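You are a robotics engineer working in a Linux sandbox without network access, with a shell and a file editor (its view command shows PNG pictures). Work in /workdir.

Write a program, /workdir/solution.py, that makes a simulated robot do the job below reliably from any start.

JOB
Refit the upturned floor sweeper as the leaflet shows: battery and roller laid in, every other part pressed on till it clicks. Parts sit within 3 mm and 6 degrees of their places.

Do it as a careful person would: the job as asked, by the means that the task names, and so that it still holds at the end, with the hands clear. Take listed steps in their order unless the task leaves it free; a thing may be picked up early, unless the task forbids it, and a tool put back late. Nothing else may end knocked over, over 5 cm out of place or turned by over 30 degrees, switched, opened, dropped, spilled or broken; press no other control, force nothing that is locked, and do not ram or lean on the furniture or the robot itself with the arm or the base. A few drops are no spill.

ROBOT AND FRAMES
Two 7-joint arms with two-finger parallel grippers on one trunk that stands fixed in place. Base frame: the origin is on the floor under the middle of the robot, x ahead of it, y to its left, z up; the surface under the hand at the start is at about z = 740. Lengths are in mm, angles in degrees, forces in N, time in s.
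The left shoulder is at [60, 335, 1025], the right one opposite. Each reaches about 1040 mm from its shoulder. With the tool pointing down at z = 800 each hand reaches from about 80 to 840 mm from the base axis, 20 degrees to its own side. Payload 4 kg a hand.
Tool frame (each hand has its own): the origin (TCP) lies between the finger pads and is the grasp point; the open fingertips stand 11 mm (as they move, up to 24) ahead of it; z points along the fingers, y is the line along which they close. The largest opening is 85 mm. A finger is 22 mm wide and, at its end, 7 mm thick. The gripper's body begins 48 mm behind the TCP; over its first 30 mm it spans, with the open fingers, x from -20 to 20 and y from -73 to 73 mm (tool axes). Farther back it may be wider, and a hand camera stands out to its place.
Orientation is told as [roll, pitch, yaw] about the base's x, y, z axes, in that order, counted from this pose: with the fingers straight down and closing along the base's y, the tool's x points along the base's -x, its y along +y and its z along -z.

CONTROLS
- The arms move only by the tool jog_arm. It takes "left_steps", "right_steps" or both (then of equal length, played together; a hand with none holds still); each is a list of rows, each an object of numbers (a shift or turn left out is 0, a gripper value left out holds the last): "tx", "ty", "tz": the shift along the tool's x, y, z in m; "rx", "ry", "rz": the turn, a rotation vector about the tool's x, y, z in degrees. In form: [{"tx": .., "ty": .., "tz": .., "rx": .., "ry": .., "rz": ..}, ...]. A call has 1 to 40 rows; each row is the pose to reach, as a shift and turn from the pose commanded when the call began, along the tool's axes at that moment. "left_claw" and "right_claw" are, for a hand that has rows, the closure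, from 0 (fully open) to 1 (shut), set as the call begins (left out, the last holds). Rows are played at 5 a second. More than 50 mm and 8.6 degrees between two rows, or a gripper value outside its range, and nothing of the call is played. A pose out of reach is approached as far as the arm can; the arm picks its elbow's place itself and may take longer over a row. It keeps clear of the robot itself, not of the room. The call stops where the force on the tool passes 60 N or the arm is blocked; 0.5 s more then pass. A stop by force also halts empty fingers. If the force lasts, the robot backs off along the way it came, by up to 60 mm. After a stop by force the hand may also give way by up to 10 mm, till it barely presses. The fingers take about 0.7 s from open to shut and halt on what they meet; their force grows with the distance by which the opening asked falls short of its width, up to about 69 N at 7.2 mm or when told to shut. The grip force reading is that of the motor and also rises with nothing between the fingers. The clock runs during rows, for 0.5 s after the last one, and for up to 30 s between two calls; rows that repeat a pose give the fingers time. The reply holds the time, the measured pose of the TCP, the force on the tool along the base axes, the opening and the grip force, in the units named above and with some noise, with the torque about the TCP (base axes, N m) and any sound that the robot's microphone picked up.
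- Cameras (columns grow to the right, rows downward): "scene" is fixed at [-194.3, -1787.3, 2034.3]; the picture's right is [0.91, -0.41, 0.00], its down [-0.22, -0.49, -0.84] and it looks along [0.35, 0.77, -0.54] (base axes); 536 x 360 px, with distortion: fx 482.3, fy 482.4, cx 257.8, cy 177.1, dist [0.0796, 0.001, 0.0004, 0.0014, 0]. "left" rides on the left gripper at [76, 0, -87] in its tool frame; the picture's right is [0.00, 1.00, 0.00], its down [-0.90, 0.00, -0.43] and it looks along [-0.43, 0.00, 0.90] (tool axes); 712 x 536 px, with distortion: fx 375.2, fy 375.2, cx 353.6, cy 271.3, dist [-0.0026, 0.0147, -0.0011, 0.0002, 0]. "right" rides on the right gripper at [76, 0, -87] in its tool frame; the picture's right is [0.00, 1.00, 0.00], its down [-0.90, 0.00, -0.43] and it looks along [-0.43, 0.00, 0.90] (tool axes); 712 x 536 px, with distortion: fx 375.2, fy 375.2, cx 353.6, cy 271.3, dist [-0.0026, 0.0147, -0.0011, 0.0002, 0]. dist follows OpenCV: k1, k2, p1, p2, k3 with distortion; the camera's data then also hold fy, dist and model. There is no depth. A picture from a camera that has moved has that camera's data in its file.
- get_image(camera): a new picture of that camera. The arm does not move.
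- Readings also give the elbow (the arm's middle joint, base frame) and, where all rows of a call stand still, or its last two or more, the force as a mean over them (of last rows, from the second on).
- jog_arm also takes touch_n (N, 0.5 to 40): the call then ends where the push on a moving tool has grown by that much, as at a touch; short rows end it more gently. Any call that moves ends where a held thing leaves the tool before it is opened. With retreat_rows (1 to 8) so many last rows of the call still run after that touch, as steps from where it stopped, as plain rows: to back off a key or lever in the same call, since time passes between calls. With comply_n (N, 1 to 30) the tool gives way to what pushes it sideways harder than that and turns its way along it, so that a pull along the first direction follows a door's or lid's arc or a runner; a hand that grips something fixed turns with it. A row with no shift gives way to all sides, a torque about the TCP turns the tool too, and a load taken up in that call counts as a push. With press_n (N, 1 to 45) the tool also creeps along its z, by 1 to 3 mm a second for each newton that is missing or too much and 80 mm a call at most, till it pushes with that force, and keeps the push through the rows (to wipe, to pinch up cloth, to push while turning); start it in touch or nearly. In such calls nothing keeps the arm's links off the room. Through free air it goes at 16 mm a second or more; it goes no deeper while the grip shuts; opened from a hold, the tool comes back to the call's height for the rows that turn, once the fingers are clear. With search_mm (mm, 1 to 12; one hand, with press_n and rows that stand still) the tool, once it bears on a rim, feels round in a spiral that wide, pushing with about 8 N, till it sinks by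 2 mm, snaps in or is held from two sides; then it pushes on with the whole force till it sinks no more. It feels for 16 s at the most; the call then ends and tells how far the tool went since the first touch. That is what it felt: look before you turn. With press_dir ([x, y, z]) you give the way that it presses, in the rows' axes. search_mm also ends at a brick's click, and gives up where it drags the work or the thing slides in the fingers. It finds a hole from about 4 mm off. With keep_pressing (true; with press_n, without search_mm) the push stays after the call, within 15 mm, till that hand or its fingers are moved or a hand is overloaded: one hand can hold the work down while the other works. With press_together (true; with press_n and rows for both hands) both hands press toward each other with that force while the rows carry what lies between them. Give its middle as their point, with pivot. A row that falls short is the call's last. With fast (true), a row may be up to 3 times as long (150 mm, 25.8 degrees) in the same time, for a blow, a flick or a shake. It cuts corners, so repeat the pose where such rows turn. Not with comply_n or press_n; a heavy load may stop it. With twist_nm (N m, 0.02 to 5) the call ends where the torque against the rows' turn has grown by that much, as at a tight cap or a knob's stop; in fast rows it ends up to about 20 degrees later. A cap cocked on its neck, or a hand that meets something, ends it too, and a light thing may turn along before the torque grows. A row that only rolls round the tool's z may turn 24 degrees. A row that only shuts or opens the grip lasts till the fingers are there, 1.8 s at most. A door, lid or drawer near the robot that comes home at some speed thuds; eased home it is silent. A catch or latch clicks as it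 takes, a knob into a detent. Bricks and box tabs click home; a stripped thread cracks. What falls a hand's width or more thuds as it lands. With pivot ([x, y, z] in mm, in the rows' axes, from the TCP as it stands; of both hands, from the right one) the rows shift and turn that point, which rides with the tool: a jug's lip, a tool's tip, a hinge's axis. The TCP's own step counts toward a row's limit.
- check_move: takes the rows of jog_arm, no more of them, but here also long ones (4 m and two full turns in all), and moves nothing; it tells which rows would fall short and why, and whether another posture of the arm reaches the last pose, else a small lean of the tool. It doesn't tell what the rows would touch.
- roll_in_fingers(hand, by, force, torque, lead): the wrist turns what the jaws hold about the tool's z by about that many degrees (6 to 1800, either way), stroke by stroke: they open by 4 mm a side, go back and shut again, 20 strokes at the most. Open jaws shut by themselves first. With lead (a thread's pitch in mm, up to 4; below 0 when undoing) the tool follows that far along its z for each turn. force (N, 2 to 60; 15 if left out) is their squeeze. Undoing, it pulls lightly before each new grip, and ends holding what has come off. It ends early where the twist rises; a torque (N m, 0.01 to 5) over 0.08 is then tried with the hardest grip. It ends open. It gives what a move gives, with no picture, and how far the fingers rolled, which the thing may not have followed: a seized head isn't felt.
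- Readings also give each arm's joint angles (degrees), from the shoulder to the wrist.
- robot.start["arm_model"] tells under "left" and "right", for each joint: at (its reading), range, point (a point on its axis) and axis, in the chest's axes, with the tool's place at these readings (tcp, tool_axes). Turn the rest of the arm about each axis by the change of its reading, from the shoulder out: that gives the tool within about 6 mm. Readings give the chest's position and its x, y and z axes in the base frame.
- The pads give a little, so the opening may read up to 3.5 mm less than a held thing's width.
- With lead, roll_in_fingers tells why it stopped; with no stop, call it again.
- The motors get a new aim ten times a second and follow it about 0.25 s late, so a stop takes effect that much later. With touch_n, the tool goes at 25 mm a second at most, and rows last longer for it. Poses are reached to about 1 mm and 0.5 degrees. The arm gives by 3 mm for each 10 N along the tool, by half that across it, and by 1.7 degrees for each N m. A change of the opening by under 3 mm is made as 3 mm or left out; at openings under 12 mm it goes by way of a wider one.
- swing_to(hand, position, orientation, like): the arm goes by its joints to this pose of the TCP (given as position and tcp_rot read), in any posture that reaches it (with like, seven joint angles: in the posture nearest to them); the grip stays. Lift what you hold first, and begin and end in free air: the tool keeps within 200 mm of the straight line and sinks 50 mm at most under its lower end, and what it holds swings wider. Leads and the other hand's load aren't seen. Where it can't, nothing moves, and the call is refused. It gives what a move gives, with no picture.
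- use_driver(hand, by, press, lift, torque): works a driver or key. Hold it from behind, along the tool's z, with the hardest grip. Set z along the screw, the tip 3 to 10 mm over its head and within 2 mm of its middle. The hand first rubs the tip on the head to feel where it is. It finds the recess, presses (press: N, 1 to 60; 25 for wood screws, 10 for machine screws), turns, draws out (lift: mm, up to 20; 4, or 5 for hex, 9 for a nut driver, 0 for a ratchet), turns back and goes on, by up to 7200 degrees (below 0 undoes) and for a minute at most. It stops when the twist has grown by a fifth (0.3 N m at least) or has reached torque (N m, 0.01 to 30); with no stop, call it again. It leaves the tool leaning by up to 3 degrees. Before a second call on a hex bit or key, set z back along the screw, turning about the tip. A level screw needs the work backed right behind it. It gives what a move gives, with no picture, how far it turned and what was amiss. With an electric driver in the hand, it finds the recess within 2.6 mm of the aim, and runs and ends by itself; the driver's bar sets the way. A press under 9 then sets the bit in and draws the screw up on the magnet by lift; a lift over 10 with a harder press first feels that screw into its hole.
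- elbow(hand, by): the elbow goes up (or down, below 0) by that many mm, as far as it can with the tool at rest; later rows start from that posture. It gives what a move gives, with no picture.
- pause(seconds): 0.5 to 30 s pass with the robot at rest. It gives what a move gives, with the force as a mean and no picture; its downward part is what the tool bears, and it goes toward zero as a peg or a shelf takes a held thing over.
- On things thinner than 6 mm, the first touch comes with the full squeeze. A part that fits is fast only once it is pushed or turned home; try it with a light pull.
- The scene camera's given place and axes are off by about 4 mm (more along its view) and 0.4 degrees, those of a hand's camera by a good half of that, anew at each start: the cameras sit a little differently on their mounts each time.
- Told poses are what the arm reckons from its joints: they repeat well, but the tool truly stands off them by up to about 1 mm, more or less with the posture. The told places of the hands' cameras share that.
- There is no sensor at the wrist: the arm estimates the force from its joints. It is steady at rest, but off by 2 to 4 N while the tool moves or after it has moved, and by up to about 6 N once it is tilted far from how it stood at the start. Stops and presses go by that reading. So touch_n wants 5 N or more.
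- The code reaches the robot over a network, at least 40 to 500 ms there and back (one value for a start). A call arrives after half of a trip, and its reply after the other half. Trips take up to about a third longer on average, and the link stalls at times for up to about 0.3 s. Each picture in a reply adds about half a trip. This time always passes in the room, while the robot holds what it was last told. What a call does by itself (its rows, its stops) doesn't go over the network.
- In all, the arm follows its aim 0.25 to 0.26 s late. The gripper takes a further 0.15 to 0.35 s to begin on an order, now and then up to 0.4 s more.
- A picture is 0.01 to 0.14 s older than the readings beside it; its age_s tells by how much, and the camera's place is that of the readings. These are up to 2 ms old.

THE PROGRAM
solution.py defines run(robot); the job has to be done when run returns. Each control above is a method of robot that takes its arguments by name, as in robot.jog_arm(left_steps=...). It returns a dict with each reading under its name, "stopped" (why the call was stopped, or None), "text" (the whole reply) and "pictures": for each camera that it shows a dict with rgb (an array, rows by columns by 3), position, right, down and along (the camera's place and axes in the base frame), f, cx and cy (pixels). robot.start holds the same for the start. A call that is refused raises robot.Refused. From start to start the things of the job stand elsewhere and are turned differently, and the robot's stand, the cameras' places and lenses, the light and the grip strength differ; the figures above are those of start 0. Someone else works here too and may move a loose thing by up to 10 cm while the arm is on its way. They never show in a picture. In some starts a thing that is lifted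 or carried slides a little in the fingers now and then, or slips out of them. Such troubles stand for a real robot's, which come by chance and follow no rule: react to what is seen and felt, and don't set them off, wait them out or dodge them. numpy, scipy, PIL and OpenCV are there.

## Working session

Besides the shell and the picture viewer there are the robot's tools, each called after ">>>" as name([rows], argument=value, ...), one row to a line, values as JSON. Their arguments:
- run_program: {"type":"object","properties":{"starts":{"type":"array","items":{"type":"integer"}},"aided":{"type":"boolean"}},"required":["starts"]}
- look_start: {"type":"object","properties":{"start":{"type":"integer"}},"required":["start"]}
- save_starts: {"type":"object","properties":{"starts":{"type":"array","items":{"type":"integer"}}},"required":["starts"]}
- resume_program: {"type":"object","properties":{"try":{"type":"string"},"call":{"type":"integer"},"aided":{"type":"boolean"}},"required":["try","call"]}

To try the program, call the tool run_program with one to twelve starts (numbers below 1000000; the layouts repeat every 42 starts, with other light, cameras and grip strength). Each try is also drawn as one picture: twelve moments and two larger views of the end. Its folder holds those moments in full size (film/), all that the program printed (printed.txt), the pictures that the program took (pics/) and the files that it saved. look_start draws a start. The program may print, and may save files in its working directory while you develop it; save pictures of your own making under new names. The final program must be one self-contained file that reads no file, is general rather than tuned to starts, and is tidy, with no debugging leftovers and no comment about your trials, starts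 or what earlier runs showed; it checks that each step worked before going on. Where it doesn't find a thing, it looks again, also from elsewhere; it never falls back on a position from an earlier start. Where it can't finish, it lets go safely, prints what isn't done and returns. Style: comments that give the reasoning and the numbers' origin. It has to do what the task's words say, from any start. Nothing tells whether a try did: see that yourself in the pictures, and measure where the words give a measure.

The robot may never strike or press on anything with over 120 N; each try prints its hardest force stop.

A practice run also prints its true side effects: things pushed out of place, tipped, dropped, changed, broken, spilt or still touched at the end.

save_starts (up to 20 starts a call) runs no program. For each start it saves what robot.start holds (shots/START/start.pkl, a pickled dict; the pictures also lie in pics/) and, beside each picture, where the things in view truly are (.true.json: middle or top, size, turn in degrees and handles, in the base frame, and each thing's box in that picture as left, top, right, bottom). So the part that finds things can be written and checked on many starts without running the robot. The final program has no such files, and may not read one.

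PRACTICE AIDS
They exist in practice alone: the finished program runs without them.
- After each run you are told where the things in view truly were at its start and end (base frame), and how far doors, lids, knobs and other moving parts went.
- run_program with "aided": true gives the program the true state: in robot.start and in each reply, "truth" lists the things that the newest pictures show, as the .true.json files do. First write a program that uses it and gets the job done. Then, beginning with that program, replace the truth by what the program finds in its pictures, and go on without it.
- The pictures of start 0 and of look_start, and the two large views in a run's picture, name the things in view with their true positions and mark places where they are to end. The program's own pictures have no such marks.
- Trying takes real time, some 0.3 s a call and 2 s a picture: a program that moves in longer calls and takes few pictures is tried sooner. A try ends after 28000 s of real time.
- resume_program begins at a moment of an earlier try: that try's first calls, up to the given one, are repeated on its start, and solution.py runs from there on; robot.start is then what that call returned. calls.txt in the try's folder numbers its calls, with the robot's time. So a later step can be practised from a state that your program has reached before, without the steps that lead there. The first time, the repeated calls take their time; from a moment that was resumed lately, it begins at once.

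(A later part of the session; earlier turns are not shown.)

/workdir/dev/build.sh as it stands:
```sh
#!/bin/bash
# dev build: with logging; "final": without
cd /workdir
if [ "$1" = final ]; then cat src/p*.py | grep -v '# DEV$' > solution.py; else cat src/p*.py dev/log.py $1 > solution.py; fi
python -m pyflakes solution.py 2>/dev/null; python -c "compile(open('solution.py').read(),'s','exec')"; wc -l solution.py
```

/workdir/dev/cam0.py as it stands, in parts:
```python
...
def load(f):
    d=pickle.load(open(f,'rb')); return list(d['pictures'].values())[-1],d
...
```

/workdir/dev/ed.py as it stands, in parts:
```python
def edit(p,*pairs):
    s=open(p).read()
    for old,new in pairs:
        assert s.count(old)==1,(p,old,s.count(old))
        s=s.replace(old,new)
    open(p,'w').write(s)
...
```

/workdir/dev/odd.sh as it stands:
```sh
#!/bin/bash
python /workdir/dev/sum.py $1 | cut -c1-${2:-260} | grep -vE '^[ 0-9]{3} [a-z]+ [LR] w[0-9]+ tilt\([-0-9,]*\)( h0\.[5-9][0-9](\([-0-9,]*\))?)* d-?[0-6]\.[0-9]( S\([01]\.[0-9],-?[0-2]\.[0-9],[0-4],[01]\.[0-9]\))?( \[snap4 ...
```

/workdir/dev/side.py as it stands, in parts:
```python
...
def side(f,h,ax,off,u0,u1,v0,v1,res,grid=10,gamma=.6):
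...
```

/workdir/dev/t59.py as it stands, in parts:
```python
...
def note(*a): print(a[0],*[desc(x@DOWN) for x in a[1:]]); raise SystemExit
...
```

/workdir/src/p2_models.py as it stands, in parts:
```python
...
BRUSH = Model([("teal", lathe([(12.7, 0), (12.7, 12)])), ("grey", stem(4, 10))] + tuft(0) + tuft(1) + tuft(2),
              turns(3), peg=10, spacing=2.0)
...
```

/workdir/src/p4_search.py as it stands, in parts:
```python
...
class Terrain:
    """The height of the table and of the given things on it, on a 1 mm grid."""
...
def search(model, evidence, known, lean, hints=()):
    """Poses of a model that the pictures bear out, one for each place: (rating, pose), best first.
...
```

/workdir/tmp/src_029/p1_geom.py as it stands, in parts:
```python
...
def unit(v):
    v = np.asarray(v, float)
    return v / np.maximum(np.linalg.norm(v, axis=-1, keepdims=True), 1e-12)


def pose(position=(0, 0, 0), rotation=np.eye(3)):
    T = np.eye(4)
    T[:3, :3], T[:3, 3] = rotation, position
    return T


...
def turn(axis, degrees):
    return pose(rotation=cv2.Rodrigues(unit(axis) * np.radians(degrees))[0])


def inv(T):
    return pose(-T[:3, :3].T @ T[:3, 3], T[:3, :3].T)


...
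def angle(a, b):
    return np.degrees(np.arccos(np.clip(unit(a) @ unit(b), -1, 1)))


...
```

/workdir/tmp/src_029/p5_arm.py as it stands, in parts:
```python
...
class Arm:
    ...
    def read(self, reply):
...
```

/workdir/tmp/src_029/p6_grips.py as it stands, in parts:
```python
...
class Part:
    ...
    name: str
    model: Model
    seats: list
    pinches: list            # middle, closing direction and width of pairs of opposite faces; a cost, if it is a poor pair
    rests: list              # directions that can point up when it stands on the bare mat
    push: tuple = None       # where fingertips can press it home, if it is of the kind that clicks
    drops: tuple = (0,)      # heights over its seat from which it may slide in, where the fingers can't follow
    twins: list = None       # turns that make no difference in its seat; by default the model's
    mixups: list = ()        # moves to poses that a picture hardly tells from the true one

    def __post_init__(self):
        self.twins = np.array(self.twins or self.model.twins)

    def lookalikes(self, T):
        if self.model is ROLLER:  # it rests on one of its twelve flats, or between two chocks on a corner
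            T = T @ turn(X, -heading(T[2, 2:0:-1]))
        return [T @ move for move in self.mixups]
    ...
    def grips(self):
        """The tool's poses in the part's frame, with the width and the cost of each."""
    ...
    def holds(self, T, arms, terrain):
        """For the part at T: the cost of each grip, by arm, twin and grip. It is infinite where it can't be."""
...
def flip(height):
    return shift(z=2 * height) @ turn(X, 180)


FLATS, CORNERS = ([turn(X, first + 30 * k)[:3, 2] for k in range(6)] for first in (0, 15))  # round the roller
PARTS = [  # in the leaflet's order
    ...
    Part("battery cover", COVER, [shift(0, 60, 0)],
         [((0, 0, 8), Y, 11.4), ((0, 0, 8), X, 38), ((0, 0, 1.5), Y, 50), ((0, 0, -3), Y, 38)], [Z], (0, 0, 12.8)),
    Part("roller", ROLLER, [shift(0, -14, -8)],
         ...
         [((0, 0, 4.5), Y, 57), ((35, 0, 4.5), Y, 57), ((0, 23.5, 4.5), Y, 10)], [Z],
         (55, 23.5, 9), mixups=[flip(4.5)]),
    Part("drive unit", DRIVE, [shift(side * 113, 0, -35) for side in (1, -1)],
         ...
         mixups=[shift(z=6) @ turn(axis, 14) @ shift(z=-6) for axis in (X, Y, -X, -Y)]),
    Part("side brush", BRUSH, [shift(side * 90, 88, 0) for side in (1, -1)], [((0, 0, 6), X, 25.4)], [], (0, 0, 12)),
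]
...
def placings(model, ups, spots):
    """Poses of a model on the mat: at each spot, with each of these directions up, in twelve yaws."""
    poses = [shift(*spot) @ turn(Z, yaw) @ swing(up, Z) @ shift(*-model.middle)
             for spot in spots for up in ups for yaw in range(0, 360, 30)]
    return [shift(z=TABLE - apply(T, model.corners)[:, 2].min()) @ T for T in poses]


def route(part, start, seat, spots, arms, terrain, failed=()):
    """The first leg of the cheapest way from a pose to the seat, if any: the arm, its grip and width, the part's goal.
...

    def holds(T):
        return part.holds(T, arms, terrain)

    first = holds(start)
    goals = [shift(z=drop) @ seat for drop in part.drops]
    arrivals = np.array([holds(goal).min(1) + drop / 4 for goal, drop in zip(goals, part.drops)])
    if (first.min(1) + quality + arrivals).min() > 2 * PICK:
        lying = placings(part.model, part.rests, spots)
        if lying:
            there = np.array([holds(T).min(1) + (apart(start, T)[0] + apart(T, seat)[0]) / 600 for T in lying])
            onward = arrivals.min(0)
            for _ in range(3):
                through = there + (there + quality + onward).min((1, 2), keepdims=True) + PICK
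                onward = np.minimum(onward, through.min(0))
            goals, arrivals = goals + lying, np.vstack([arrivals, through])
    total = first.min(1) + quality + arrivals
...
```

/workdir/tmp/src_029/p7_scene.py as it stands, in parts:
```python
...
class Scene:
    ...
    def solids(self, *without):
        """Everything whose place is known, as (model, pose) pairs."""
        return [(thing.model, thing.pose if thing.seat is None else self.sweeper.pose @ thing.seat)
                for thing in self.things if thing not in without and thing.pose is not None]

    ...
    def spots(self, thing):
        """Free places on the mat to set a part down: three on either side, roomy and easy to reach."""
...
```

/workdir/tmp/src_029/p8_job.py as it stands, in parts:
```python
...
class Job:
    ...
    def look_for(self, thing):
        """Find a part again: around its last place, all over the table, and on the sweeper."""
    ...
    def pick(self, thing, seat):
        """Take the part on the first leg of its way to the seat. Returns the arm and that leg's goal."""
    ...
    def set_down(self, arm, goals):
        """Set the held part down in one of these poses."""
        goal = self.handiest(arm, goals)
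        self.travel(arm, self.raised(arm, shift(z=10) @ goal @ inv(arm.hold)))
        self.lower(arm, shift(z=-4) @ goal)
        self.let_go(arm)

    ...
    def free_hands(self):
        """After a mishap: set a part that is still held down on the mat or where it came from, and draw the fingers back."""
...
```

```bash
cd /workdir && for r in runs/029_*; do dev/odd.sh $(basename $r) 230; done 2>&1 | head -90
```

```text
== 029_start102 
182 driveuni R w20 tilt(0,-60) STOP( the held thing left the tool; the commanded ) !188:the drive unit slipped out of the fingers f(drive unit 0.69 )
235 ballcas L w34 tilt(-0,-15) h0.74 d2.7 S(0.7,1.2,5,0.0) [snap45] S(0.1,-0.0,0,0.0)
== 029_start112 
 26 batte L w30 tilt(-0,-0) !33:the fingers did not close on the battery as planned f(battery 0.81 )
141 driveuni R w61 tilt(1,-30) !147:the drive unit slipped out of the fingers f(drive unit 0.65 ) !162:no grip leads the drive unit to its seat f(drive unit 0.67 )
220 driveuni L w20 tilt(0,60) STOP( the held thing left the tool; the commanded ) !226:the drive unit slipped out of the fingers f(drive unit 0.71 )
== 029_start113 
 f(None 0.82 ) f(None 0.83 ) f(None 0.74 ) f(roller guard 0.87 ) f(roller 0.71 ) f(side brush 0.80 ) f(side brush 0.77 ) f(battery 0.75 ) f(drive unit 0.78 ) f(drive unit 0.73 ) f(battery cover 0.77 ) f(ball castor 0.71 )
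 91 rolle L w33 tilt(30,-0) h0.65(-3,-0,3,1,0,-0) h0.66 REACH d-1.1 S(0.7,0.0,0,0.2)
189 driveuni L w20 tilt(-1,-60) h0.64(2,1,3,-1,2,-0) h0.69 d1.9 S(0.7,2.3,5,0.2) [snap45] S(0.9,0.0,0,0.1)
== 029_start114 
215 ballcas L w34 tilt(0,9) !218:the ball castor lies otherwise than planned
218 ballcas L w34 tilt(-1,-9) h0.64 h0.60 d13.4 h0.56 d13.3 STOP( it sank and bears again, or is held from two) s2.1 S(0.5,1.6,4,0.0) [snap45] S(0.1,-0.0,0,0.0)
== 029_start115 
== 029_start126 
137 driveuni L w20 tilt(0,-45) STOP( the held thing left the tool; the commanded ) !143:the drive unit slipped out of the fingers f(drive unit 0.74 )
== 029_start127 
 48 battecov R w11 tilt(-0,-0) h0.65(-3,0,2,1,1,0) d1.8 S(1.0,3.2,2,0.3) [snap45] S(0.2,0.0,0,0.2)
103 rollegua R w57 tilt(-12,-6) STOP( the held thing left the tool; the commanded ) !111:the roller guard slipped out of the fingers f(roller guard 0.75 )
147 driveuni R w61 tilt(-2,-30) d20.6
158 driveuni R w20 tilt(-0,-60) h0.39 !168:the drive unit does not sit in the fingers as thought d6.0 f(drive unit 0.68 )
181 driveuni R w20 tilt(-0,15) h0.66 h0.68 d31.5 h0.69 d0.8 S(0.5,2.5,2,0.0) [snap45] S(1.0,0.0,0,0.1)
252 ballcas L w34 tilt(-6,46) STOP( the held thing left the tool; the commanded ) !258:the ball castor slipped out of the fingers f(ball castor 0.71 )
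== 029_start128 
212 ballcas L w34 tilt(0,-30) !215:the ball castor is not where it was f(ball castor 0.77 )
== 029_start129 
139 driveuni L w20 tilt(-1,-60) h0.64 d1.4 S(0.4,1.9,5,0.2) [snap45] S(1.0,0.0,0,0.1)
== 029_start130 
== 029_start131 
 78 rolle L w33 tilt(-30,-0) h0.58(-0,-0,2,12,0,-0) h0.59(-0,0,1,-15,0,-0) h0.60 d0.4 S(0.8,0.6,0,0.1) !105:no grip leads the roller guard to its seat f(roller guard 0.89 )
152 driveuni R w20 tilt(0,-60) STOP( the held thing left the tool; the commanded ) !158:the drive unit slipped out of the fingers f(drive unit 0.67 )
168 driveuni R w20 tilt(1,30) STOP( the held thing left the tool; the commanded ) !174:the drive unit slipped out of the fingers f(drive unit 0.67 )
== 029_start132 
```

```bash
cd /workdir && for r in runs/02[3459]_*; do grep -B0 'left the tool' $r/log.txt | sed -E "s/^([0-9]+) jog_arm (.) steps=([0-9]+).* p=(\[[^]]*\]) r=(\[[^]]*\]) F=(\[[^]]*\]) w=([0-9.]+).*row ([0-9]+).*/\1 \2 row \8\/\3 \4 \5 w\7/" | while read l; do n=${l%% *}; echo "${r:5} $(awk -v n=$n '$1==n{exit} /^# route/{s=$0} END{print s}' $r/log.txt | sed -E 's/# route //; s/> <.*/>/' | cut -c1-75) -> $l"; done; done | cut -c1-200; grep -n -B3 -A8 'no grip' runs/029_start131/log.txt | grep '#' | cut -c1-160
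```

```text
023_start68 battery cover right 11.40 <[624.6, -187.6, 789.0] [-0.9, -0.1, -89.8]> -> 53 r row 9/13 [615.5, -30.7, 855.6] [0.2, 0.1, -91.2] w0.0
024_start91 roller guard right 57 <[540.8, -430.4, 779.6] [-7.9, -9.7, 136.9]> -> 109 r row 6/24 [549.5, -364.9, 831.9] [-9.5, -4.6, 158.7] w1.7
024_start91 side brush right 25.40 <[629.5, -277.9, 785.0] [0.1, -1.0, -175.5]> -> --
024_start91 drive unit left 61.00 <[518.7, 256.5, 794.2] [0.6, -30.8, 91.0]> -> 151 l row 5/30 [506.9, 274.6, 813.1] [-13.7, -29.7, 111.3] w37.2
024_start97 battery cover right 11.40 <[627.9, -274.5, 788.0] [0.5, 0.2, 93.6]> -> 54 r row 11/13 [595.1, -21.1, 854.6] [0.0, 0.1, 90.3] w0.0
025_start102 roller left 33.40 <[477.4, 271.1, 797.7] [-2.5, 0.1, 64.8]> -> 91 l row 7/16 [530.5, 118.6, 857.9] [0.2, -0.1, 75.2] w0.0
025_start109 drive unit right 61.00 <[441.7, -291.6, 793.8] [0.3, -30.0, -166.7]> -> 176 r row 5/21 [495.9, -324.7, 818.5] [-3.5, -18.8, -163.2] w49.6
029_start102 drive unit right 20.00 <[848.2, -453.9, 794.5] [0.4, -60.4, 29.4]> -> 188 r row 14/40 [803.0, -405.0, 835.4] [-16.2, -7.0, 59.6] w0.0
029_start112 drive unit left 20.00 <[758.8, 388.9, 794.3] [0.2, 60.0, -119.6]> -> 226 l row 6/31 [738.7, 358.7, 814.6] [-28.5, 51.2, -157.3] w0.0
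029_start126 drive unit left 20.00 <[623.8, 427.8, 800.1] [0.0, -45.4, -29.8]> -> 143 l row 15/39 [624.2, 329.9, 855.6] [0.4, 0.0, -67.1] w0.0
029_start127 roller guard right 57 <[565.1, -389.4, 776.7] [-11.6, -6.4, 153.2]> -> 111 r row 6/23 [557.9, -295.1, 830.9] [-10.1, 0.7, -178.4] w5.9
029_start127 side brush right 25.40 <[537.7, -229.7, 784.3] [0.2, 0.5, 180.0]> -> --
029_start127 ball castor left 34 <[729.2, 376.2, 769.5] [-6.2, 45.9, -107.4]> -> 258 l row 11/24 [688.4, 438.8, 788.6] [18.0, 10.1, -84.0] w0.0
029_start131 drive unit right 20.00 <[820.1, -447.3, 793.5] [0.4, -60.4, 29.6]> -> 158 r row 13/40 [791.2, -398.4, 835.8] [-16.5, -9.7, 51.9] w0.0
029_start131 side brush left 25.40 <[571.0, 257.0, 784.6] [0.6, -0.8, -117.8]> -> --
029_start131 drive unit right 20.00 <[864.5, -423.7, 805.2] [1.1, 29.7, -139.1]> -> 174 r row 7/18 [773.4, -310.8, 835.6] [-0.6, 28.7, -154.0] w0.0
172-# refit roller 0.79 <[600.6, 10.7, 802.7] [0.5, -0.4, -89.5]> [0.9, 0.6]
173-# state roller [0.8, 0.6, 0.5, 0.1] False
174-# state roller guard [342.5, -42.5, 179.2, 90.1] False
175:# TROUBLE no grip leads the roller guard to its seat
```

```bash
cd /workdir && cat > dev/t60.py <<'E'
# drive unit picks: grip, closing width, and what came of it
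import re,glob,sys,numpy as np
for d in sorted(sum((glob.glob(f'/workdir/runs/{p}_*') for p in sys.argv[1:]),[])):
    L=open(d+'/log.txt').read().splitlines()
    for i,l in enumerate(L):
        if l.startswith('# route drive unit') and ' 20.00 ' in l:
            m=re.search(r'(left|right) 20.00 <(\[.*?\]) (\[.*?\])>',l); r=eval(m[3])
            j=next((k for k in range(i+1,len(L)) if L[k].startswith('# route')),len(L)); seg=L[i:j]
            if abs(r[1])<40: continue
            w=next((re.search(r' w=([\d.]+)',s)[1] for s in seg if 'claw=1.00' in s),'-')
            ref=next((s.split('> ')[-1] for s in seg if s.startswith('# refit')),'')
            h=next((s[7:] for s in seg if s.startswith('# held')),'')
            print(d.split('/')[-1].replace('_start','_'),m[1][0],[round(x) for x in eval(m[2])],round(r[1]),w,ref,'SLIP' if any('slipped' in s for s in seg) else h[10:])
E
python dev/t60.py 023 024 025 029
```

```text
023_62 l [775, 446, 802] 60 18.1 [0.8, 1.2] [0.2, 0.4, -0.5, 0.0, 0.1, -0.0]
023_65 l [782, 516, 794] 60 18.1 [0.7, 0.7] [0.0, 0.7, 0.1, -0.6, -0.1, 0.2]
023_66 l [782, 479, 794] -60 17.9 [0.9, 1.3] [-0.3, 1.2, 0.0, -1.5, -0.9, -0.6]
023_67 l [766, 392, 794] -60 18.0 [2.3, 1.9] [-0.4, -1.7, -0.7, 0.6, -0.6, 0.8]
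023_67 r [758, -455, 795] 60 18.0 [1.7, 0.3] [0.2, 0.3, 0.4, 0.6, -0.3, -0.2]
023_68 r [749, -400, 802] -60 18.0 [7.4, 1.5] [1.4, 0.2, -1.3, -0.2, 1.4, -0.3]
023_68 l [746, 521, 795] -60 18.0 [5.1, 7.9] [0.7, 0.8, 4.8, -0.7, 3.4, -0.3]
023_70 r [776, -450, 794] -60 18.0 [1.8, 0.7] [0.1, 1.0, -2.2, -0.8, -0.4, -0.7]
023_70 l [759, 394, 794] 60 18.0 [0.6, 0.6] [-0.3, -0.2, -0.1, 0.5, -1.1, -0.1]
023_73 r [792, -345, 793] -60 18.0 [2.8, 0.7] [0.9, 1.1, -2.0, -1.2, -0.0, -0.7]
023_84 l [639, 428, 801] -45 18.0 [1.5, 1.1] [0.1, 0.4, -1.0, -0.9, -0.1, -0.1]
023_84 r [860, -468, 793] -60 18.0 [1.7, 0.3] [-0.0, 0.8, -0.1, -0.5, 0.4, -0.4]
023_85 r [755, -447, 793] -60 17.9 [2.4, 0.8] [-0.1, 0.1, -0.7, 0.9, -0.5, -0.3]
023_86 l [745, 466, 794] -60 17.9 [2.7, 1.0] [0.4, 0.1, -1.7, -0.5, -1.1, -0.1]
024_87 r [776, -497, 794] -60 18.0 [1.4, 0.9] [0.6, 1.0, -1.4, -1.0, -0.5, -0.9]
024_87 l [837, 393, 795] -60 18.0 [1.5, 1.3] [-0.4, 0.6, 1.0, -0.4, 0.2, 0.1]
024_88 r [756, -400, 794] 60 18.0 [1.1, 0.1] [1.7, -0.2, 1.7, 0.2, -0.2, -0.2]
024_88 l [776, 429, 797] 60 18.0 [2.5, 1.3] [-3.2, 0.4, 3.7, -0.0, -3.3, -0.1]
024_89 l [818, 394, 796] -60 18.0 [3.6, 1.2] [-0.1, 1.0, -0.7, -1.3, -0.7, -0.3]
024_89 r [815, -446, 795] -60 18.0 [1.6, 0.6] [0.9, -0.7, -0.9, 1.8, -0.1, -0.1]
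024_90 r [770, -402, 794] 60 18.0 [1.3, 0.9] [-0.9, -0.3, -0.4, 0.2, -1.1, 0.0]
024_90 l [752, 488, 797] 60 18.0 [2.6, 0.4] [0.1, 0.2, 0.1, 0.3, -0.1, 0.0]
024_91 l [844, 452, 800] -60 18.1 [2.6, 1.8] [3.0, 1.2, 0.3, -0.9, -0.8, -0.3]
024_91 r [807, -518, 808] -60 - [2.0, 13.9] 
024_91 r [799, -507, 794] -60 18.1 [4.0, 7.2] [-0.6, 0.8, 0.3, -1.0, 0.3, -0.6]
024_92 l [811, 547, 795] -60 17.9 [1.7, 0.5] [0.6, 1.1, -1.3, -1.2, -0.4, -0.4]
024_92 r [798, -349, 801] 46 17.9 [1.7, 0.4] [-2.7, -0.2, -0.5, 0.4, -0.3, -0.1]
024_93 l [812, 504, 793] -60 18.0 [3.6, 6.7] [-1.1, 0.8, -0.5, -0.9, -2.1, -0.2]
024_93 r [633, -485, 794] -60 18.0 [1.4, 0.6] [-0.4, 0.5, -1.3, 0.1, -1.0, -0.5]
024_94 l [740, 528, 794] 60 18.0 [2.2, 0.3] [0.2, -0.0, -0.2, 0.8, 0.0, 0.0]
024_95 l [794, 440, 797] -60 18.0 [3.8, 0.9] [1.0, 1.0, -1.3, -1.6, -0.6, -0.6]
024_95 r [813, -465, 795] -60 18.0 [1.6, 0.2] [1.1, 1.0, -0.7, -1.3, 0.4, -0.7]
024_96 r [803, -402, 794] 60 18.1 [0.6, 0.7] [-0.1, 0.9, -0.6, -0.6, -0.5, -0.1]
024_97 l [743, 440, 794] -60 18.0 [2.0, 1.0] [-0.3, 0.7, -1.3, -1.3, -1.5, -0.2]
024_97 r [771, -452, 793] -60 18.0 [5.9, 0.1] [0.4, 0.3, -1.1, 0.2, 0.2, -0.2]
024_98 r [806, -350, 800] -45 18.1 [2.2, 0.6] [1.0, 1.1, -0.9, -0.6, 0.0, -0.9]
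024_98 r [683, -400, 794] -60 18.1 [2.8, 0.4] [0.9, 0.9, -1.0, -0.6, -0.2, -0.5]
025_100 l [756, 491, 794] -60 18.0 [1.4, 0.8] [0.4, 1.0, -1.3, -1.5, -1.7, -0.6]
025_101 r [623, -537, 794] 60 17.9 [0.9, 1.1] [-1.1, 0.8, -0.6, -0.6, -0.7, 0.1]
025_101 l [800, 392, 795] -60 17.9 [0.9, 0.6] [0.2, 0.6, -0.5, -0.6, -0.6, -0.1]
025_103 l [729, 443, 795] -60 18.0 [1.8, 0.8] [-0.8, 0.1, -0.9, -0.1, -0.6, 0.2]
025_103 r [758, -495, 794] 60 18.0 [0.5, 0.3] [0.5, -0.2, 0.3, 0.1, -0.2, -0.2]
025_104 l [774, 445, 795] 60 18.0 [0.4, 1.1] [-0.4, 1.2, -0.4, -0.8, -1.0, -0.1]
025_105 l [842, 296, 806] 60 18.0 [1.9, 5.9] [-9.2, 0.0, 3.9, 1.2, -5.8, -0.1]
025_105 r [817, -448, 794] -60 18.0 [1.5, 0.5] [1.5, 0.5, -0.5, -0.7, 0.0, -0.2]
025_106 r [780, -351, 802] 45 18.0 [3.1, 0.4] [0.9, -0.4, -2.4, 0.1, 0.3, 0.0]
025_107 l [782, 516, 793] 60 18.0 [5.1, 0.5] [-1.0, 0.5, 0.4, -0.7, -0.7, 0.1]
025_108 l [781, 480, 794] -60 18.1 [2.1, 0.7] [0.4, 0.4, -0.6, -0.6, -0.7, -0.3]
025_109 l [764, 389, 797] -60 18.0 [2.8, 4.5] [-0.2, 1.1, -0.2, -1.3, 0.1, -0.2]
025_109 r [759, -449, 794] 60 18.0 [0.7, 0.3] [-0.6, 0.2, 0.0, 0.1, -0.2, -0.2]
025_110 l [763, 451, 794] -60 18.1 [1.1, 0.9] [-0.2, -0.3, -1.3, 0.2, -1.1, 0.1]
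025_110 r [750, -400, 794] -60 18.1 [1.9, 0.5] [0.5, 0.5, -0.6, -0.0, -0.3, -0.7]
025_99 r [764, -405, 794] 60 18.0 [1.5, 0.2] [-0.3, -0.4, -0.4, 1.0, 0.0, -0.5]
025_99 r [768, -315, 801] 45 18.0 [2.4, 1.0] [1.2, -0.4, -2.2, 0.9, -0.1, -0.1]
029_102 l [758, 410, 794] -60 18.1 [1.1, 0.5] [-0.0, 0.2, -0.7, 0.0, -0.4, 0.1]
029_102 r [848, -454, 794] -60 18.1 [1.9, 0.4] SLIP
029_112 r [557, -555, 793] -60 18.0 [1.8, 0.7] [0.7, 0.4, -2.2, -0.4, -0.5, -0.6]
029_112 l [759, 389, 794] 60 18.0 [0.9, 0.4] SLIP
029_112 l [753, 381, 795] 60 18.0 [0.8, 0.7] [0.2, 0.2, 0.5, -0.1, -0.9, 0.0]
029_113 r [820, -517, 793] -60 18.0 [2.2, 0.9] [0.6, 0.9, 0.0, 0.3, -0.4, -0.6]
029_113 l [743, 477, 795] -60 18.0 [2.3, 1.3] [1.7, 0.6, 2.7, -1.2, 1.7, -0.4]
029_114 l [824, 444, 794] 60 18.0 [0.7, 0.5] [0.7, 0.2, 1.1, -0.0, -0.6, 0.0]
029_114 r [812, -416, 795] -60 18.0 [1.8, 0.8] [0.8, 0.5, -0.9, -0.2, 0.6, -0.2]
029_115 r [754, -502, 795] -60 17.9 [1.9, 0.6] [0.0, -0.8, -0.5, 1.3, 0.8, 0.2]
029_126 l [624, 428, 800] -45 18.0 [1.0, 0.5] SLIP
029_126 r [860, -465, 794] -60 18.0 [1.3, 0.7] [3.4, 0.9, 0.6, -0.7, 4.4, -0.8]
029_127 r [754, -448, 811] -60 17.9 [7.4, 0.6] [-1.1, 0.4, 1.8, 0.0, -0.6, -0.2]
029_128 l [747, 464, 793] -60 18.0 [3.8, 6.5] [-0.1, -0.6, 1.5, 0.8, 0.7, 0.6]
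029_129 l [837, 393, 795] -60 18.0 [0.7, 0.8] [0.2, 0.8, -0.1, -1.4, 0.5, -0.3]
029_129 r [775, -497, 794] -60 18.0 [1.1, 0.7] [0.3, 0.4, -1.7, 0.2, -0.5, -0.5]
029_130 l [776, 429, 795] 60 18.0 [1.3, 0.3] [-0.4, 0.6, 0.6, -1.1, -0.5, 0.2]
029_130 r [756, -398, 793] 60 18.0 [2.2, 0.7] [0.1, -0.3, -1.0, 0.3, -0.4, -0.1]
029_131 r [820, -447, 794] -60 18.1 [2.8, 0.5] SLIP
029_131 l [823, 394, 795] -60 18.1 [0.8, 0.7] [0.3, -0.1, -0.1, 0.1, -0.5, 0.2]
029_132 r [768, -400, 794] 60 18.0 [0.9, 0.5] [1.1, 0.5, -0.2, -0.3, 0.5, 0.5]
029_132 l [753, 487, 794] 61 18.0 [1.7, 0.7] [-0.3, 0.7, -0.4, -0.4, -0.5, 0.1]
```

```bash
cd /workdir && cat > tmp/e.py <<'E'
exec(open('dev/ed.py').read())
edit('src/p6_grips.py',
('''    mixups: list = ()        # moves''','''    leans: list = ()         # like rests, but it then drops upright: the way out if it lies on its back
    mixups: list = ()        # moves'''),
('''((0, 0, -3), Y, 38)], [Z], (0, 0, 12.8)),''','''((0, 0, -3), Y, 38)], [Z], (0, 0, 12.8),
         leans=leaning(Y)),'''),
('''         (55, 23.5, 9), mixups=[flip(4.5)]),''','''         (55, 23.5, 9), leans=leaning(Y), mixups=[flip(4.5)]),'''),
('''[((0, 0, 6), X, 25.4)], [], (0, 0, 12)),''','''[((0, 0, 6), X, 25.4)], [], (0, 0, 12),
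         leans=leaning(X) + leaning(-X)),'''),
('''FLATS, CORNERS =''','''def leaning(axis):
    return [turn(axis, tilt)[:3, 2] for tilt in (45, 60, 70)]


FLATS, CORNERS ='''),
('''placings(part.model, part.rests, spots)''','''placings(part.model, start[2, 2] < -0.5 and part.leans or part.rests, spots)'''))
E
python tmp/e.py; cat > dev/t61.py <<'E'
# routes for parts that lie on their backs
exec(open('/workdir/dev/tools.py').read())
poses,mat,cams=pickle.load(open('/workdir/tmp/state_026_start102.pkl','rb'))
class R: start=pickle.load(open('/workdir/runs/026_start102/start.pkl','rb'))
job=Job(R); sc=job.scene; sc.mat=tuple(np.float64(m) for m in mat)
for t,T in zip(sc.things,poses): t.pose=T
for i,ups in ((1,[-Z,unit((0,.35,-1))]),(3,[-Z]),(7,[-Z])):
    th=sc.parts[i]
    for up in ups:
        out=[];t0=time.time()
        for T in placings(th.model,[up],[np.array([620.,460,0])])[:6:1]:
            th.pose=T; leg=route(th.part,T,sc.sweeper.pose@th.part.seats[0],sc.spots(th),job.arms,Terrain(sc.solids(th)))
            out.append(leg and (leg[0].side[0],int(leg[2]),round(angle((T@leg[1])[:3,2],-Z)),round(angle(leg[3][:3,2],Z))))
        print(th.part.name,up,out,round((time.time()-t0)/6))
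    th.pose=None
E
python dev/t61.py
```

```text
battery cover [-0. -0. -1.] [None, None, None, ('l', 50, 60, 70), ('l', 50, 60, 70), None] 2
battery cover [ 0.    0.33 -0.94] [None, None, None, None, None, None] 2
roller guard [-0. -0. -1.] [None, None, ('l', 57, 60, 60), ('l', 57, 60, 60), ('l', 57, 60, 60), None] 4
side brush [-0. -0. -1.] [('l', 25, 60, 70), ('l', 25, 60, 70), ('l', 25, 60, 70), ('l', 25, 60, 70), ('l', 25, 60, 70), ('l', 25, 60, 70)] 1
```

```bash
cd /workdir && cat > tmp/e.py <<'E'
exec(open('dev/ed.py').read())
edit('src/p6_grips.py',
('''def leaning(axis):
    return [turn(axis, tilt)[:3, 2] for tilt in (45, 60, 70)]
''','''def leaning(*axes):
    return [turn(axis, tilt)[:3, 2] for axis in axes for tilt in (55, 70)] + [-Z]
'''),('leaning(X) + leaning(-X)','leaning(X, -X)'),
('''    leans: list = ()         # like rests, but it then drops upright: the way out if it lies on its back
''','''    leans: list = ()         # its rests if it lies on its back: from a steep lean it drops upright
'''))
E
python tmp/e.py; sed -i 's/unit((0,.35,-1))/unit((0,.51,-1))/' dev/t61.py; python dev/t61.py
```

```text
battery cover [-0. -0. -1.] [('l', 50, 0, 180), ('l', 50, 0, 180), ('l', 50, 0, 180), ('l', 50, 60, 70), ('l', 50, 60, 70), ('l', 50, 0, 180)] 2
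battery cover [ 0.    0.45 -0.89] [('l', 38, 27, 180), ('l', 38, 27, 180), ('l', 38, 27, 180), ('l', 38, 27, 180), ('l', 38, 27, 180), ('l', 38, 27, 180)] 2
roller guard [-0. -0. -1.] [None, None, None, None, None, None] 3
side brush [-0. -0. -1.] [('l', 25, 60, 70), ('l', 25, 60, 70), ('l', 25, 60, 70), ('l', 25, 60, 70), ('l', 25, 60, 70), ('l', 25, 60, 70)] 1
```

```bash
cd /workdir && sed -i 's/for tilt in (55, 70)\] + \[-Z\]/for tilt in (60, 70)] + [-Z]/' src/p6_grips.py && python dev/t61.py | cut -c1-150; cat > dev/x_flip.py <<'E'


# experiment: the cover, the guard and a brush are first dropped on their backs
_fit_in = Job.fit_in
def _fi(self, thing):
    sc = self.scene
    if thing in (sc.parts[1], sc.parts[3], sc.parts[7]):
        axes = (X, -X) if thing.model is BRUSH else (Y,)
        terrain = Terrain(sc.solids(thing)); spots = sc.spots(thing)
        best = None
        for T in placings(thing.model, [turn(a, t)[:3, 2] for a in axes for t in (110, 120)], spots):
            c = thing.part.holds(T, self.arms, terrain).min(1)
            up = np.array([thing.part.holds(U, self.arms, terrain).min(1) for U in [thing.pose]]).min(0)
            slanted = abs(thing.part.grips[0][:, 2, 2] + 0.5) < 0.05
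            cost = min((c + up).min(), (c[:, slanted]).min() + 50)
            if best is None or cost < best[0]: best = cost, T
        note("FLIP", thing.part.name, *best)
        for _ in range(3):
            try:
                arm, goal = self.pick(thing, inv(sc.sweeper.pose) @ best[1])
                self.set_down(arm, [goal])
                if goal[2, 2] < 0: break
            except Trouble as t:
                note("FLIPTROUBLE", t); self.free_hands(); self.look_for(thing)
        self.look_for(thing); note("FLIPPED", thing.pose)
    _fit_in(self, thing)
Job.fit_in = _fi
E
dev/build.sh dev/x_flip.py
```

```text
battery cover [-0. -0. -1.] [('l', 50, 0, 180), ('l', 50, 0, 180), ('l', 50, 0, 180), ('l', 50, 60, 70), ('l', 50, 60, 70), ('l', 50, 0, 180)] 3
battery cover [ 0.    0.45 -0.89] [('l', 38, 27, 180), ('l', 38, 27, 180), ('l', 38, 27, 180), ('l', 38, 27, 180), ('l', 38, 27, 180), ('l', 38, 27, 1
roller guard [-0. -0. -1.] [('l', 57, 15, 180), ('l', 57, 15, 180), ('l', 57, 60, 60), ('l', 57, 60, 60), ('l', 57, 60, 60), ('l', 57, 15, 180)] 3
side brush [-0. -0. -1.] [('l', 25, 60, 70), ('l', 25, 60, 70), ('l', 25, 60, 70), ('l', 25, 60, 70), ('l', 25, 60, 70), ('l', 25, 60, 70)] 1
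2017 solution.py
```

>>> run_program(starts=[115,130], aided=true)

```text
start 115: the program crashed; ended at 1193 s after 469 calls; force stops 0; side effects: none; picture: runs/030_start115/film.png
truly, at the start (base frame, mm): floor sweeper middle [576.0, -39.0, 775.0], turned -91.0 degrees; battery pack middle [628.0, 203.0, 776.0], turned -91.0 degrees; brush roller middle [481.0, 301.0, 775.0], turned -1.0 degrees; battery cover middle [632.0, -292.0, 761.0], turned -91.0 degrees; roller guard middle [487.0, -391.0, 759.0], turned -1.0 degrees; drive unit middle [420.0, 205.0, 788.0], turned -1.0 degrees; side brush middle [536.0, 204.0, 759.0], turned -91.0 degrees; drive unit middle [438.0, -284.0, 779.0], turned 169.0 degrees; side brush middle [540.0, -290.0, 759.0], turned -91.0 degrees; ball castor middle [496.0, 354.0, 755.0], turned -173.0 degrees; guard board middle [529.0, -330.0, 749.0], turned -91.0 degrees; roller board middle [525.0, 239.0, 749.0], turned -91.0 degrees; sweeper leaflet middle [840.0, -30.0, 873.0], turned -90.0 degrees
truly, at the end (base frame, mm): floor sweeper middle [577.0, -39.0, 775.0], turned -91.0 degrees; brush roller middle [564.0, -39.0, 802.0], turned -91.0 degrees; battery cover middle [637.0, -40.0, 814.0], turned -91.0 degrees; roller guard middle [563.0, -38.0, 812.0], turned 89.0 degrees; drive unit middle [580.0, 74.0, 806.0], turned 89.0 degrees; side brush middle [536.0, 205.0, 759.0], turned -83.0 degrees; drive unit middle [575.0, -152.0, 806.0], turned -91.0 degrees; side brush middle [540.0, -290.0, 759.0], turned -91.0 degrees; ball castor middle [698.0, -41.0, 815.0], turned -9.0 degrees; sweeper leaflet middle [840.0, -30.0, 873.0], turned -90.0 degrees; roller board middle [525.0,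 239.0, 749.0], turned -91.0 degrees; guard board middle [529.0, -330.0, 749.0], turned -91.0 degrees
Traceback (most recent call last):
  File "solution.py", line 1950, in run
    Job(robot).run()
    ~~~~~~~~~~~~~~^^
  File "solution.py", line 1939, in run
    self.fit_in(thing)
    ~~~~~~~~~~~^^^^^^^
  File "solution.py", line 2005, in _fi
    cost = min((c + up).min(), (c[:, slanted]).min() + 50)
                               ~~~~~~~~~~~~~~~~~~~^^
ValueError: zero-size array to reduction operation minimum which has no identity

start 130: the program crashed; ended at 1064 s after 375 calls; force stops 0; side effects: none; picture: runs/030_start130/film.png
truly, at the start (base frame, mm): floor sweeper middle [513.0, 3.0, 775.0], turned -92.0 degrees; battery pack middle [628.0, 274.0, 776.0], turned -96.0 degrees; brush roller middle [615.0, 546.0, 757.0], turned 141.0 degrees; battery cover middle [623.0, -243.0, 761.0], turned -92.0 degrees; roller guard middle [478.0, -341.0, 759.0], turned -2.0 degrees; drive unit middle [389.0, 299.0, 779.0], turned 149.0 degrees; side brush middle [537.0, 284.0, 759.0], turned -96.0 degrees; drive unit middle [415.0, -238.0, 779.0], turned 127.0 degrees; side brush middle [531.0, -241.0, 759.0], turned -92.0 degrees; ball castor middle [636.0, 371.0, 763.0], turned -96.0 degrees; guard board middle [520.0, -280.0, 749.0], turned -92.0 degrees; roller board middle [530.0, 320.0, 749.0], turned -96.0 degrees
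truly, at the end (base frame, mm): floor sweeper middle [513.0, 3.0, 775.0], turned -92.0 degrees; brush roller middle [499.0, 3.0, 802.0], turned -92.0 degrees; battery cover middle [573.0, 1.0, 814.0], turned -92.0 degrees; roller guard middle [499.0, 4.0, 812.0], turned 88.0 degrees; drive unit middle [517.0, 116.0, 806.0], turned 88.0 degrees; side brush middle [536.0, 284.0, 759.0], turned -96.0 degrees; drive unit middle [509.0, -110.0, 806.0], turned -92.0 degrees; side brush middle [531.0, -241.0, 759.0], turned -92.0 degrees; ball castor middle [634.0, -1.0, 815.0], turned -117.0 degrees; sweeper leaflet middle [844.0, 27.0, 873.0], turned -97.0 degrees; guard board middle [520.0, -280.0, 749.0], turned -92.0 degrees; roller board middle [530.0, 320.0, 749.0], turned -96.0 degrees
Traceback (most recent call last):
  File "solution.py", line 1950, in run
    Job(robot).run()
    ~~~~~~~~~~~~~~^^
  File "solution.py", line 1939, in run
    self.fit_in(thing)
    ~~~~~~~~~~~^^^^^^^
  File "solution.py", line 2005, in _fi
    cost = min((c + up).min(), (c[:, slanted]).min() + 50)
                               ~~~~~~~~~~~~~~~~~~~^^
ValueError: zero-size array to reduction operation minimum which has no identity
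```

```bash
cd /workdir && for r in runs/030_*; do echo == $r; grep -E '^# (FLIP|NUDGE|TROUBLE|route (battery cover|roller guard|side))' $r/log.txt | sed -E 's/\.[0-9]+//g' | cut -c1-150 | head -40; done
```

```text
== runs/030_start115
# TROUBLE the battery slipped out of the fingers
# FLIP battery cover 5 <[482, -521, 781] [-180, -70, -90]>
# route battery cover right 11 <[631, -309, 786] [0, 59, -90]> <[482, -521, 781] [-180, -70, -90]>
# FLIPPED <[483, -527, 754] [177, -0, -89]>
# route battery cover right 50 <[483, -544, 762] [-4, 59, -93]> <[480, -527, 780] [0, -70, -120]>
# route battery cover right 11 <[492, -506, 803] [-0, -39, -119]> <[635, -38, 810] [0, 0, -90]>
# TROUBLE the battery cover is not where it was
# route battery cover right 11 <[467, -555, 779] [4, 1, 60]> <[635, -38, 810] [0, 0, -90]>
# TROUBLE the battery cover slipped out of the fingers
# route battery cover right 11 <[525, -390, 805] [-3, -1, -112]> <[635, -38, 810] [0, 0, -90]>
# TROUBLE the battery cover slipped out of the fingers
# route battery cover right 11 <[578, -241, 795] [-2, 0, -100]> <[635, -40, 810] [0, 0, -91]>
# TROUBLE the roller slipped out of the fingers
# TROUBLE the roller slipped out of the fingers
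# TROUBLE the roller slipped out of the fingers
# TROUBLE the roller lies otherwise than planned
# TROUBLE the roller lies otherwise than planned
# FLIP roller guard 52 <[833, -450, 823] [180, -70, 120]>
# route roller guard right 10 <[486, -415, 784] [-0, -0, 178]> <[749, -510, 747] [0, 0, 60]>
# FLIPTROUBLE the roller guard slipped out of the fingers
# route roller guard right 57 <[505, -401, 785] [0, 14, 169]> <[749, -510, 747] [0, 0, 30]>
# route roller guard right 57 <[740, -516, 766] [0, 60, -149]> <[833, -450, 823] [180, -70, 120]>
# FLIPPED <[817, -418, 749] [179, 0, -66]>
# route roller guard right 10 <[793, -422, 768] [0, 14, 113]> <[794, -357, 749] [180, 0, -60]>
# route roller guard right 57 <[793, -352, 763] [-0, 15, 119]> <[794, -357, 749] [180, 0, -60]>
# route roller guard right 57 <[806, -375, 761] [0, 60, 120]> <[748, -510, 813] [0, -60, -120]>
# route roller guard right 57 <[754, -502, 835] [-0, 0, -120]> <[561, -36, 810] [0, 0, -90]>
# TROUBLE the roller guard is not where it was
# route roller guard right 57 <[737, -530, 771] [-0, 14, -127]> <[561, -36, 810] [0, 0, -90]>
== runs/030_start130
# FLIP battery cover 5 <[768, -429, 781] [-180, -70, -120]>
# route battery cover right 11 <[622, -261, 785] [-1, 59, -92]> <[768, -429, 781] [180, -70, -120]>
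# FLIPPED <[766, -432, 753] [-177, 0, 60]>
# route battery cover right 50 <[757, -449, 763] [-4, 59, -123]> <[765, -434, 776] [0, -60, -120]>
# route battery cover right 11 <[773, -423, 806] [-0, 0, -119]> <[573, 1, 810] [0, 0, -91]>
# TROUBLE the battery cover is not where it was
# route battery cover right 11 <[756, -452, 779] [-2, 13, -122]> <[573, 1, 810] [0, 0, -91]>
# FLIP roller guard 10 <[839, 438, 823] [-180, -70, -120]>
# route roller guard left 10 <[455, -364, 783] [-0, 60, 177]> <[839, 438, 823] [-180, -70, -120]>
# FLIPPED <[829, 340, 748] [-179, 0, -96]>
# NUDGE <[754, 263, 772] [169, -10, 6]> <[806, 323, 772] [169, -10, 6]>
# TROUBLE no grip leads the roller guard to its seat
# NUDGE <[767, 268, 772] [169, -10, 6]> <[817, 330, 772] [169, -10, 6]>
# TROUBLE no grip leads the roller guard to its seat
# NUDGE <[865, 262, 772] [144, 30, 65]> <[847, 339, 772] [144, 30, 65]>
# TROUBLE no grip leads the roller guard to its seat
# NUDGE <[793, 296, 772] [180, -15, -20]> <[817, 372, 772] [180, -15, -20]>
# TROUBLE no grip leads the roller guard to its seat
# route roller guard left 10 <[829, 452, 766] [0, 45, -104]> <[839, 438, 749] [-180, 0, -120]>
# TROUBLE the roller guard lies otherwise than planned
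# route roller guard left 10 <[828, 452, 766] [0, 44, -104]> <[839, 438, 747] [0, 0, 150]>
# route roller guard left 57 <[804, 457, 765] [0, 15, 150]> <[499, 3, 810] [0, 0, -91]>
# TROUBLE the roller guard lies otherwise than planned
# route roller guard left 57 <[796, 461, 760] [-0, 59, 150]> <[790, -299, 819] [0, -70, 150]>
# NUDGE <[749, -241, 773] [-157, -20, -89]> <[791, -309, 773] [-157, -20, -89]>
# TROUBLE no grip leads the roller guard to its seat
# route roller guard right 57 <[755, -271, 771] [0, 14, 145]> <[499, 3, 810] [0, 0, -91]>
```

```bash
cd /workdir && dev/build.sh && wc -l solution.py src/p*.py && cat dev/build.sh && ls runs | tail -20
```

```text
1990 solution.py
  1990 solution.py
    22 src/p0_head.py
   182 src/p1_geom.py
   126 src/p2_models.py
   248 src/p3_vision.py
   306 src/p4_search.py
   155 src/p5_arm.py
   198 src/p6_grips.py
   191 src/p7_scene.py
   522 src/p8_job.py
  3940 total
#!/bin/bash
# dev build: with logging; "final": without
cd /workdir
if [ "$1" = final ]; then cat src/p*.py | grep -v '# DEV$' > solution.py; else cat src/p*.py dev/log.py $1 > solution.py; fi
python -m pyflakes solution.py 2>/dev/null; python -c "compile(open('solution.py').read(),'s','exec')"; wc -l solution.py
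025_start110
025_start99
026_start102
026_start111
027_start102
028_start102
029_start102
029_start112
029_start113
029_start114
029_start115
029_start126
029_start127
029_start128
029_start129
029_start130
029_start131
029_start132
030_start115
030_start130
```

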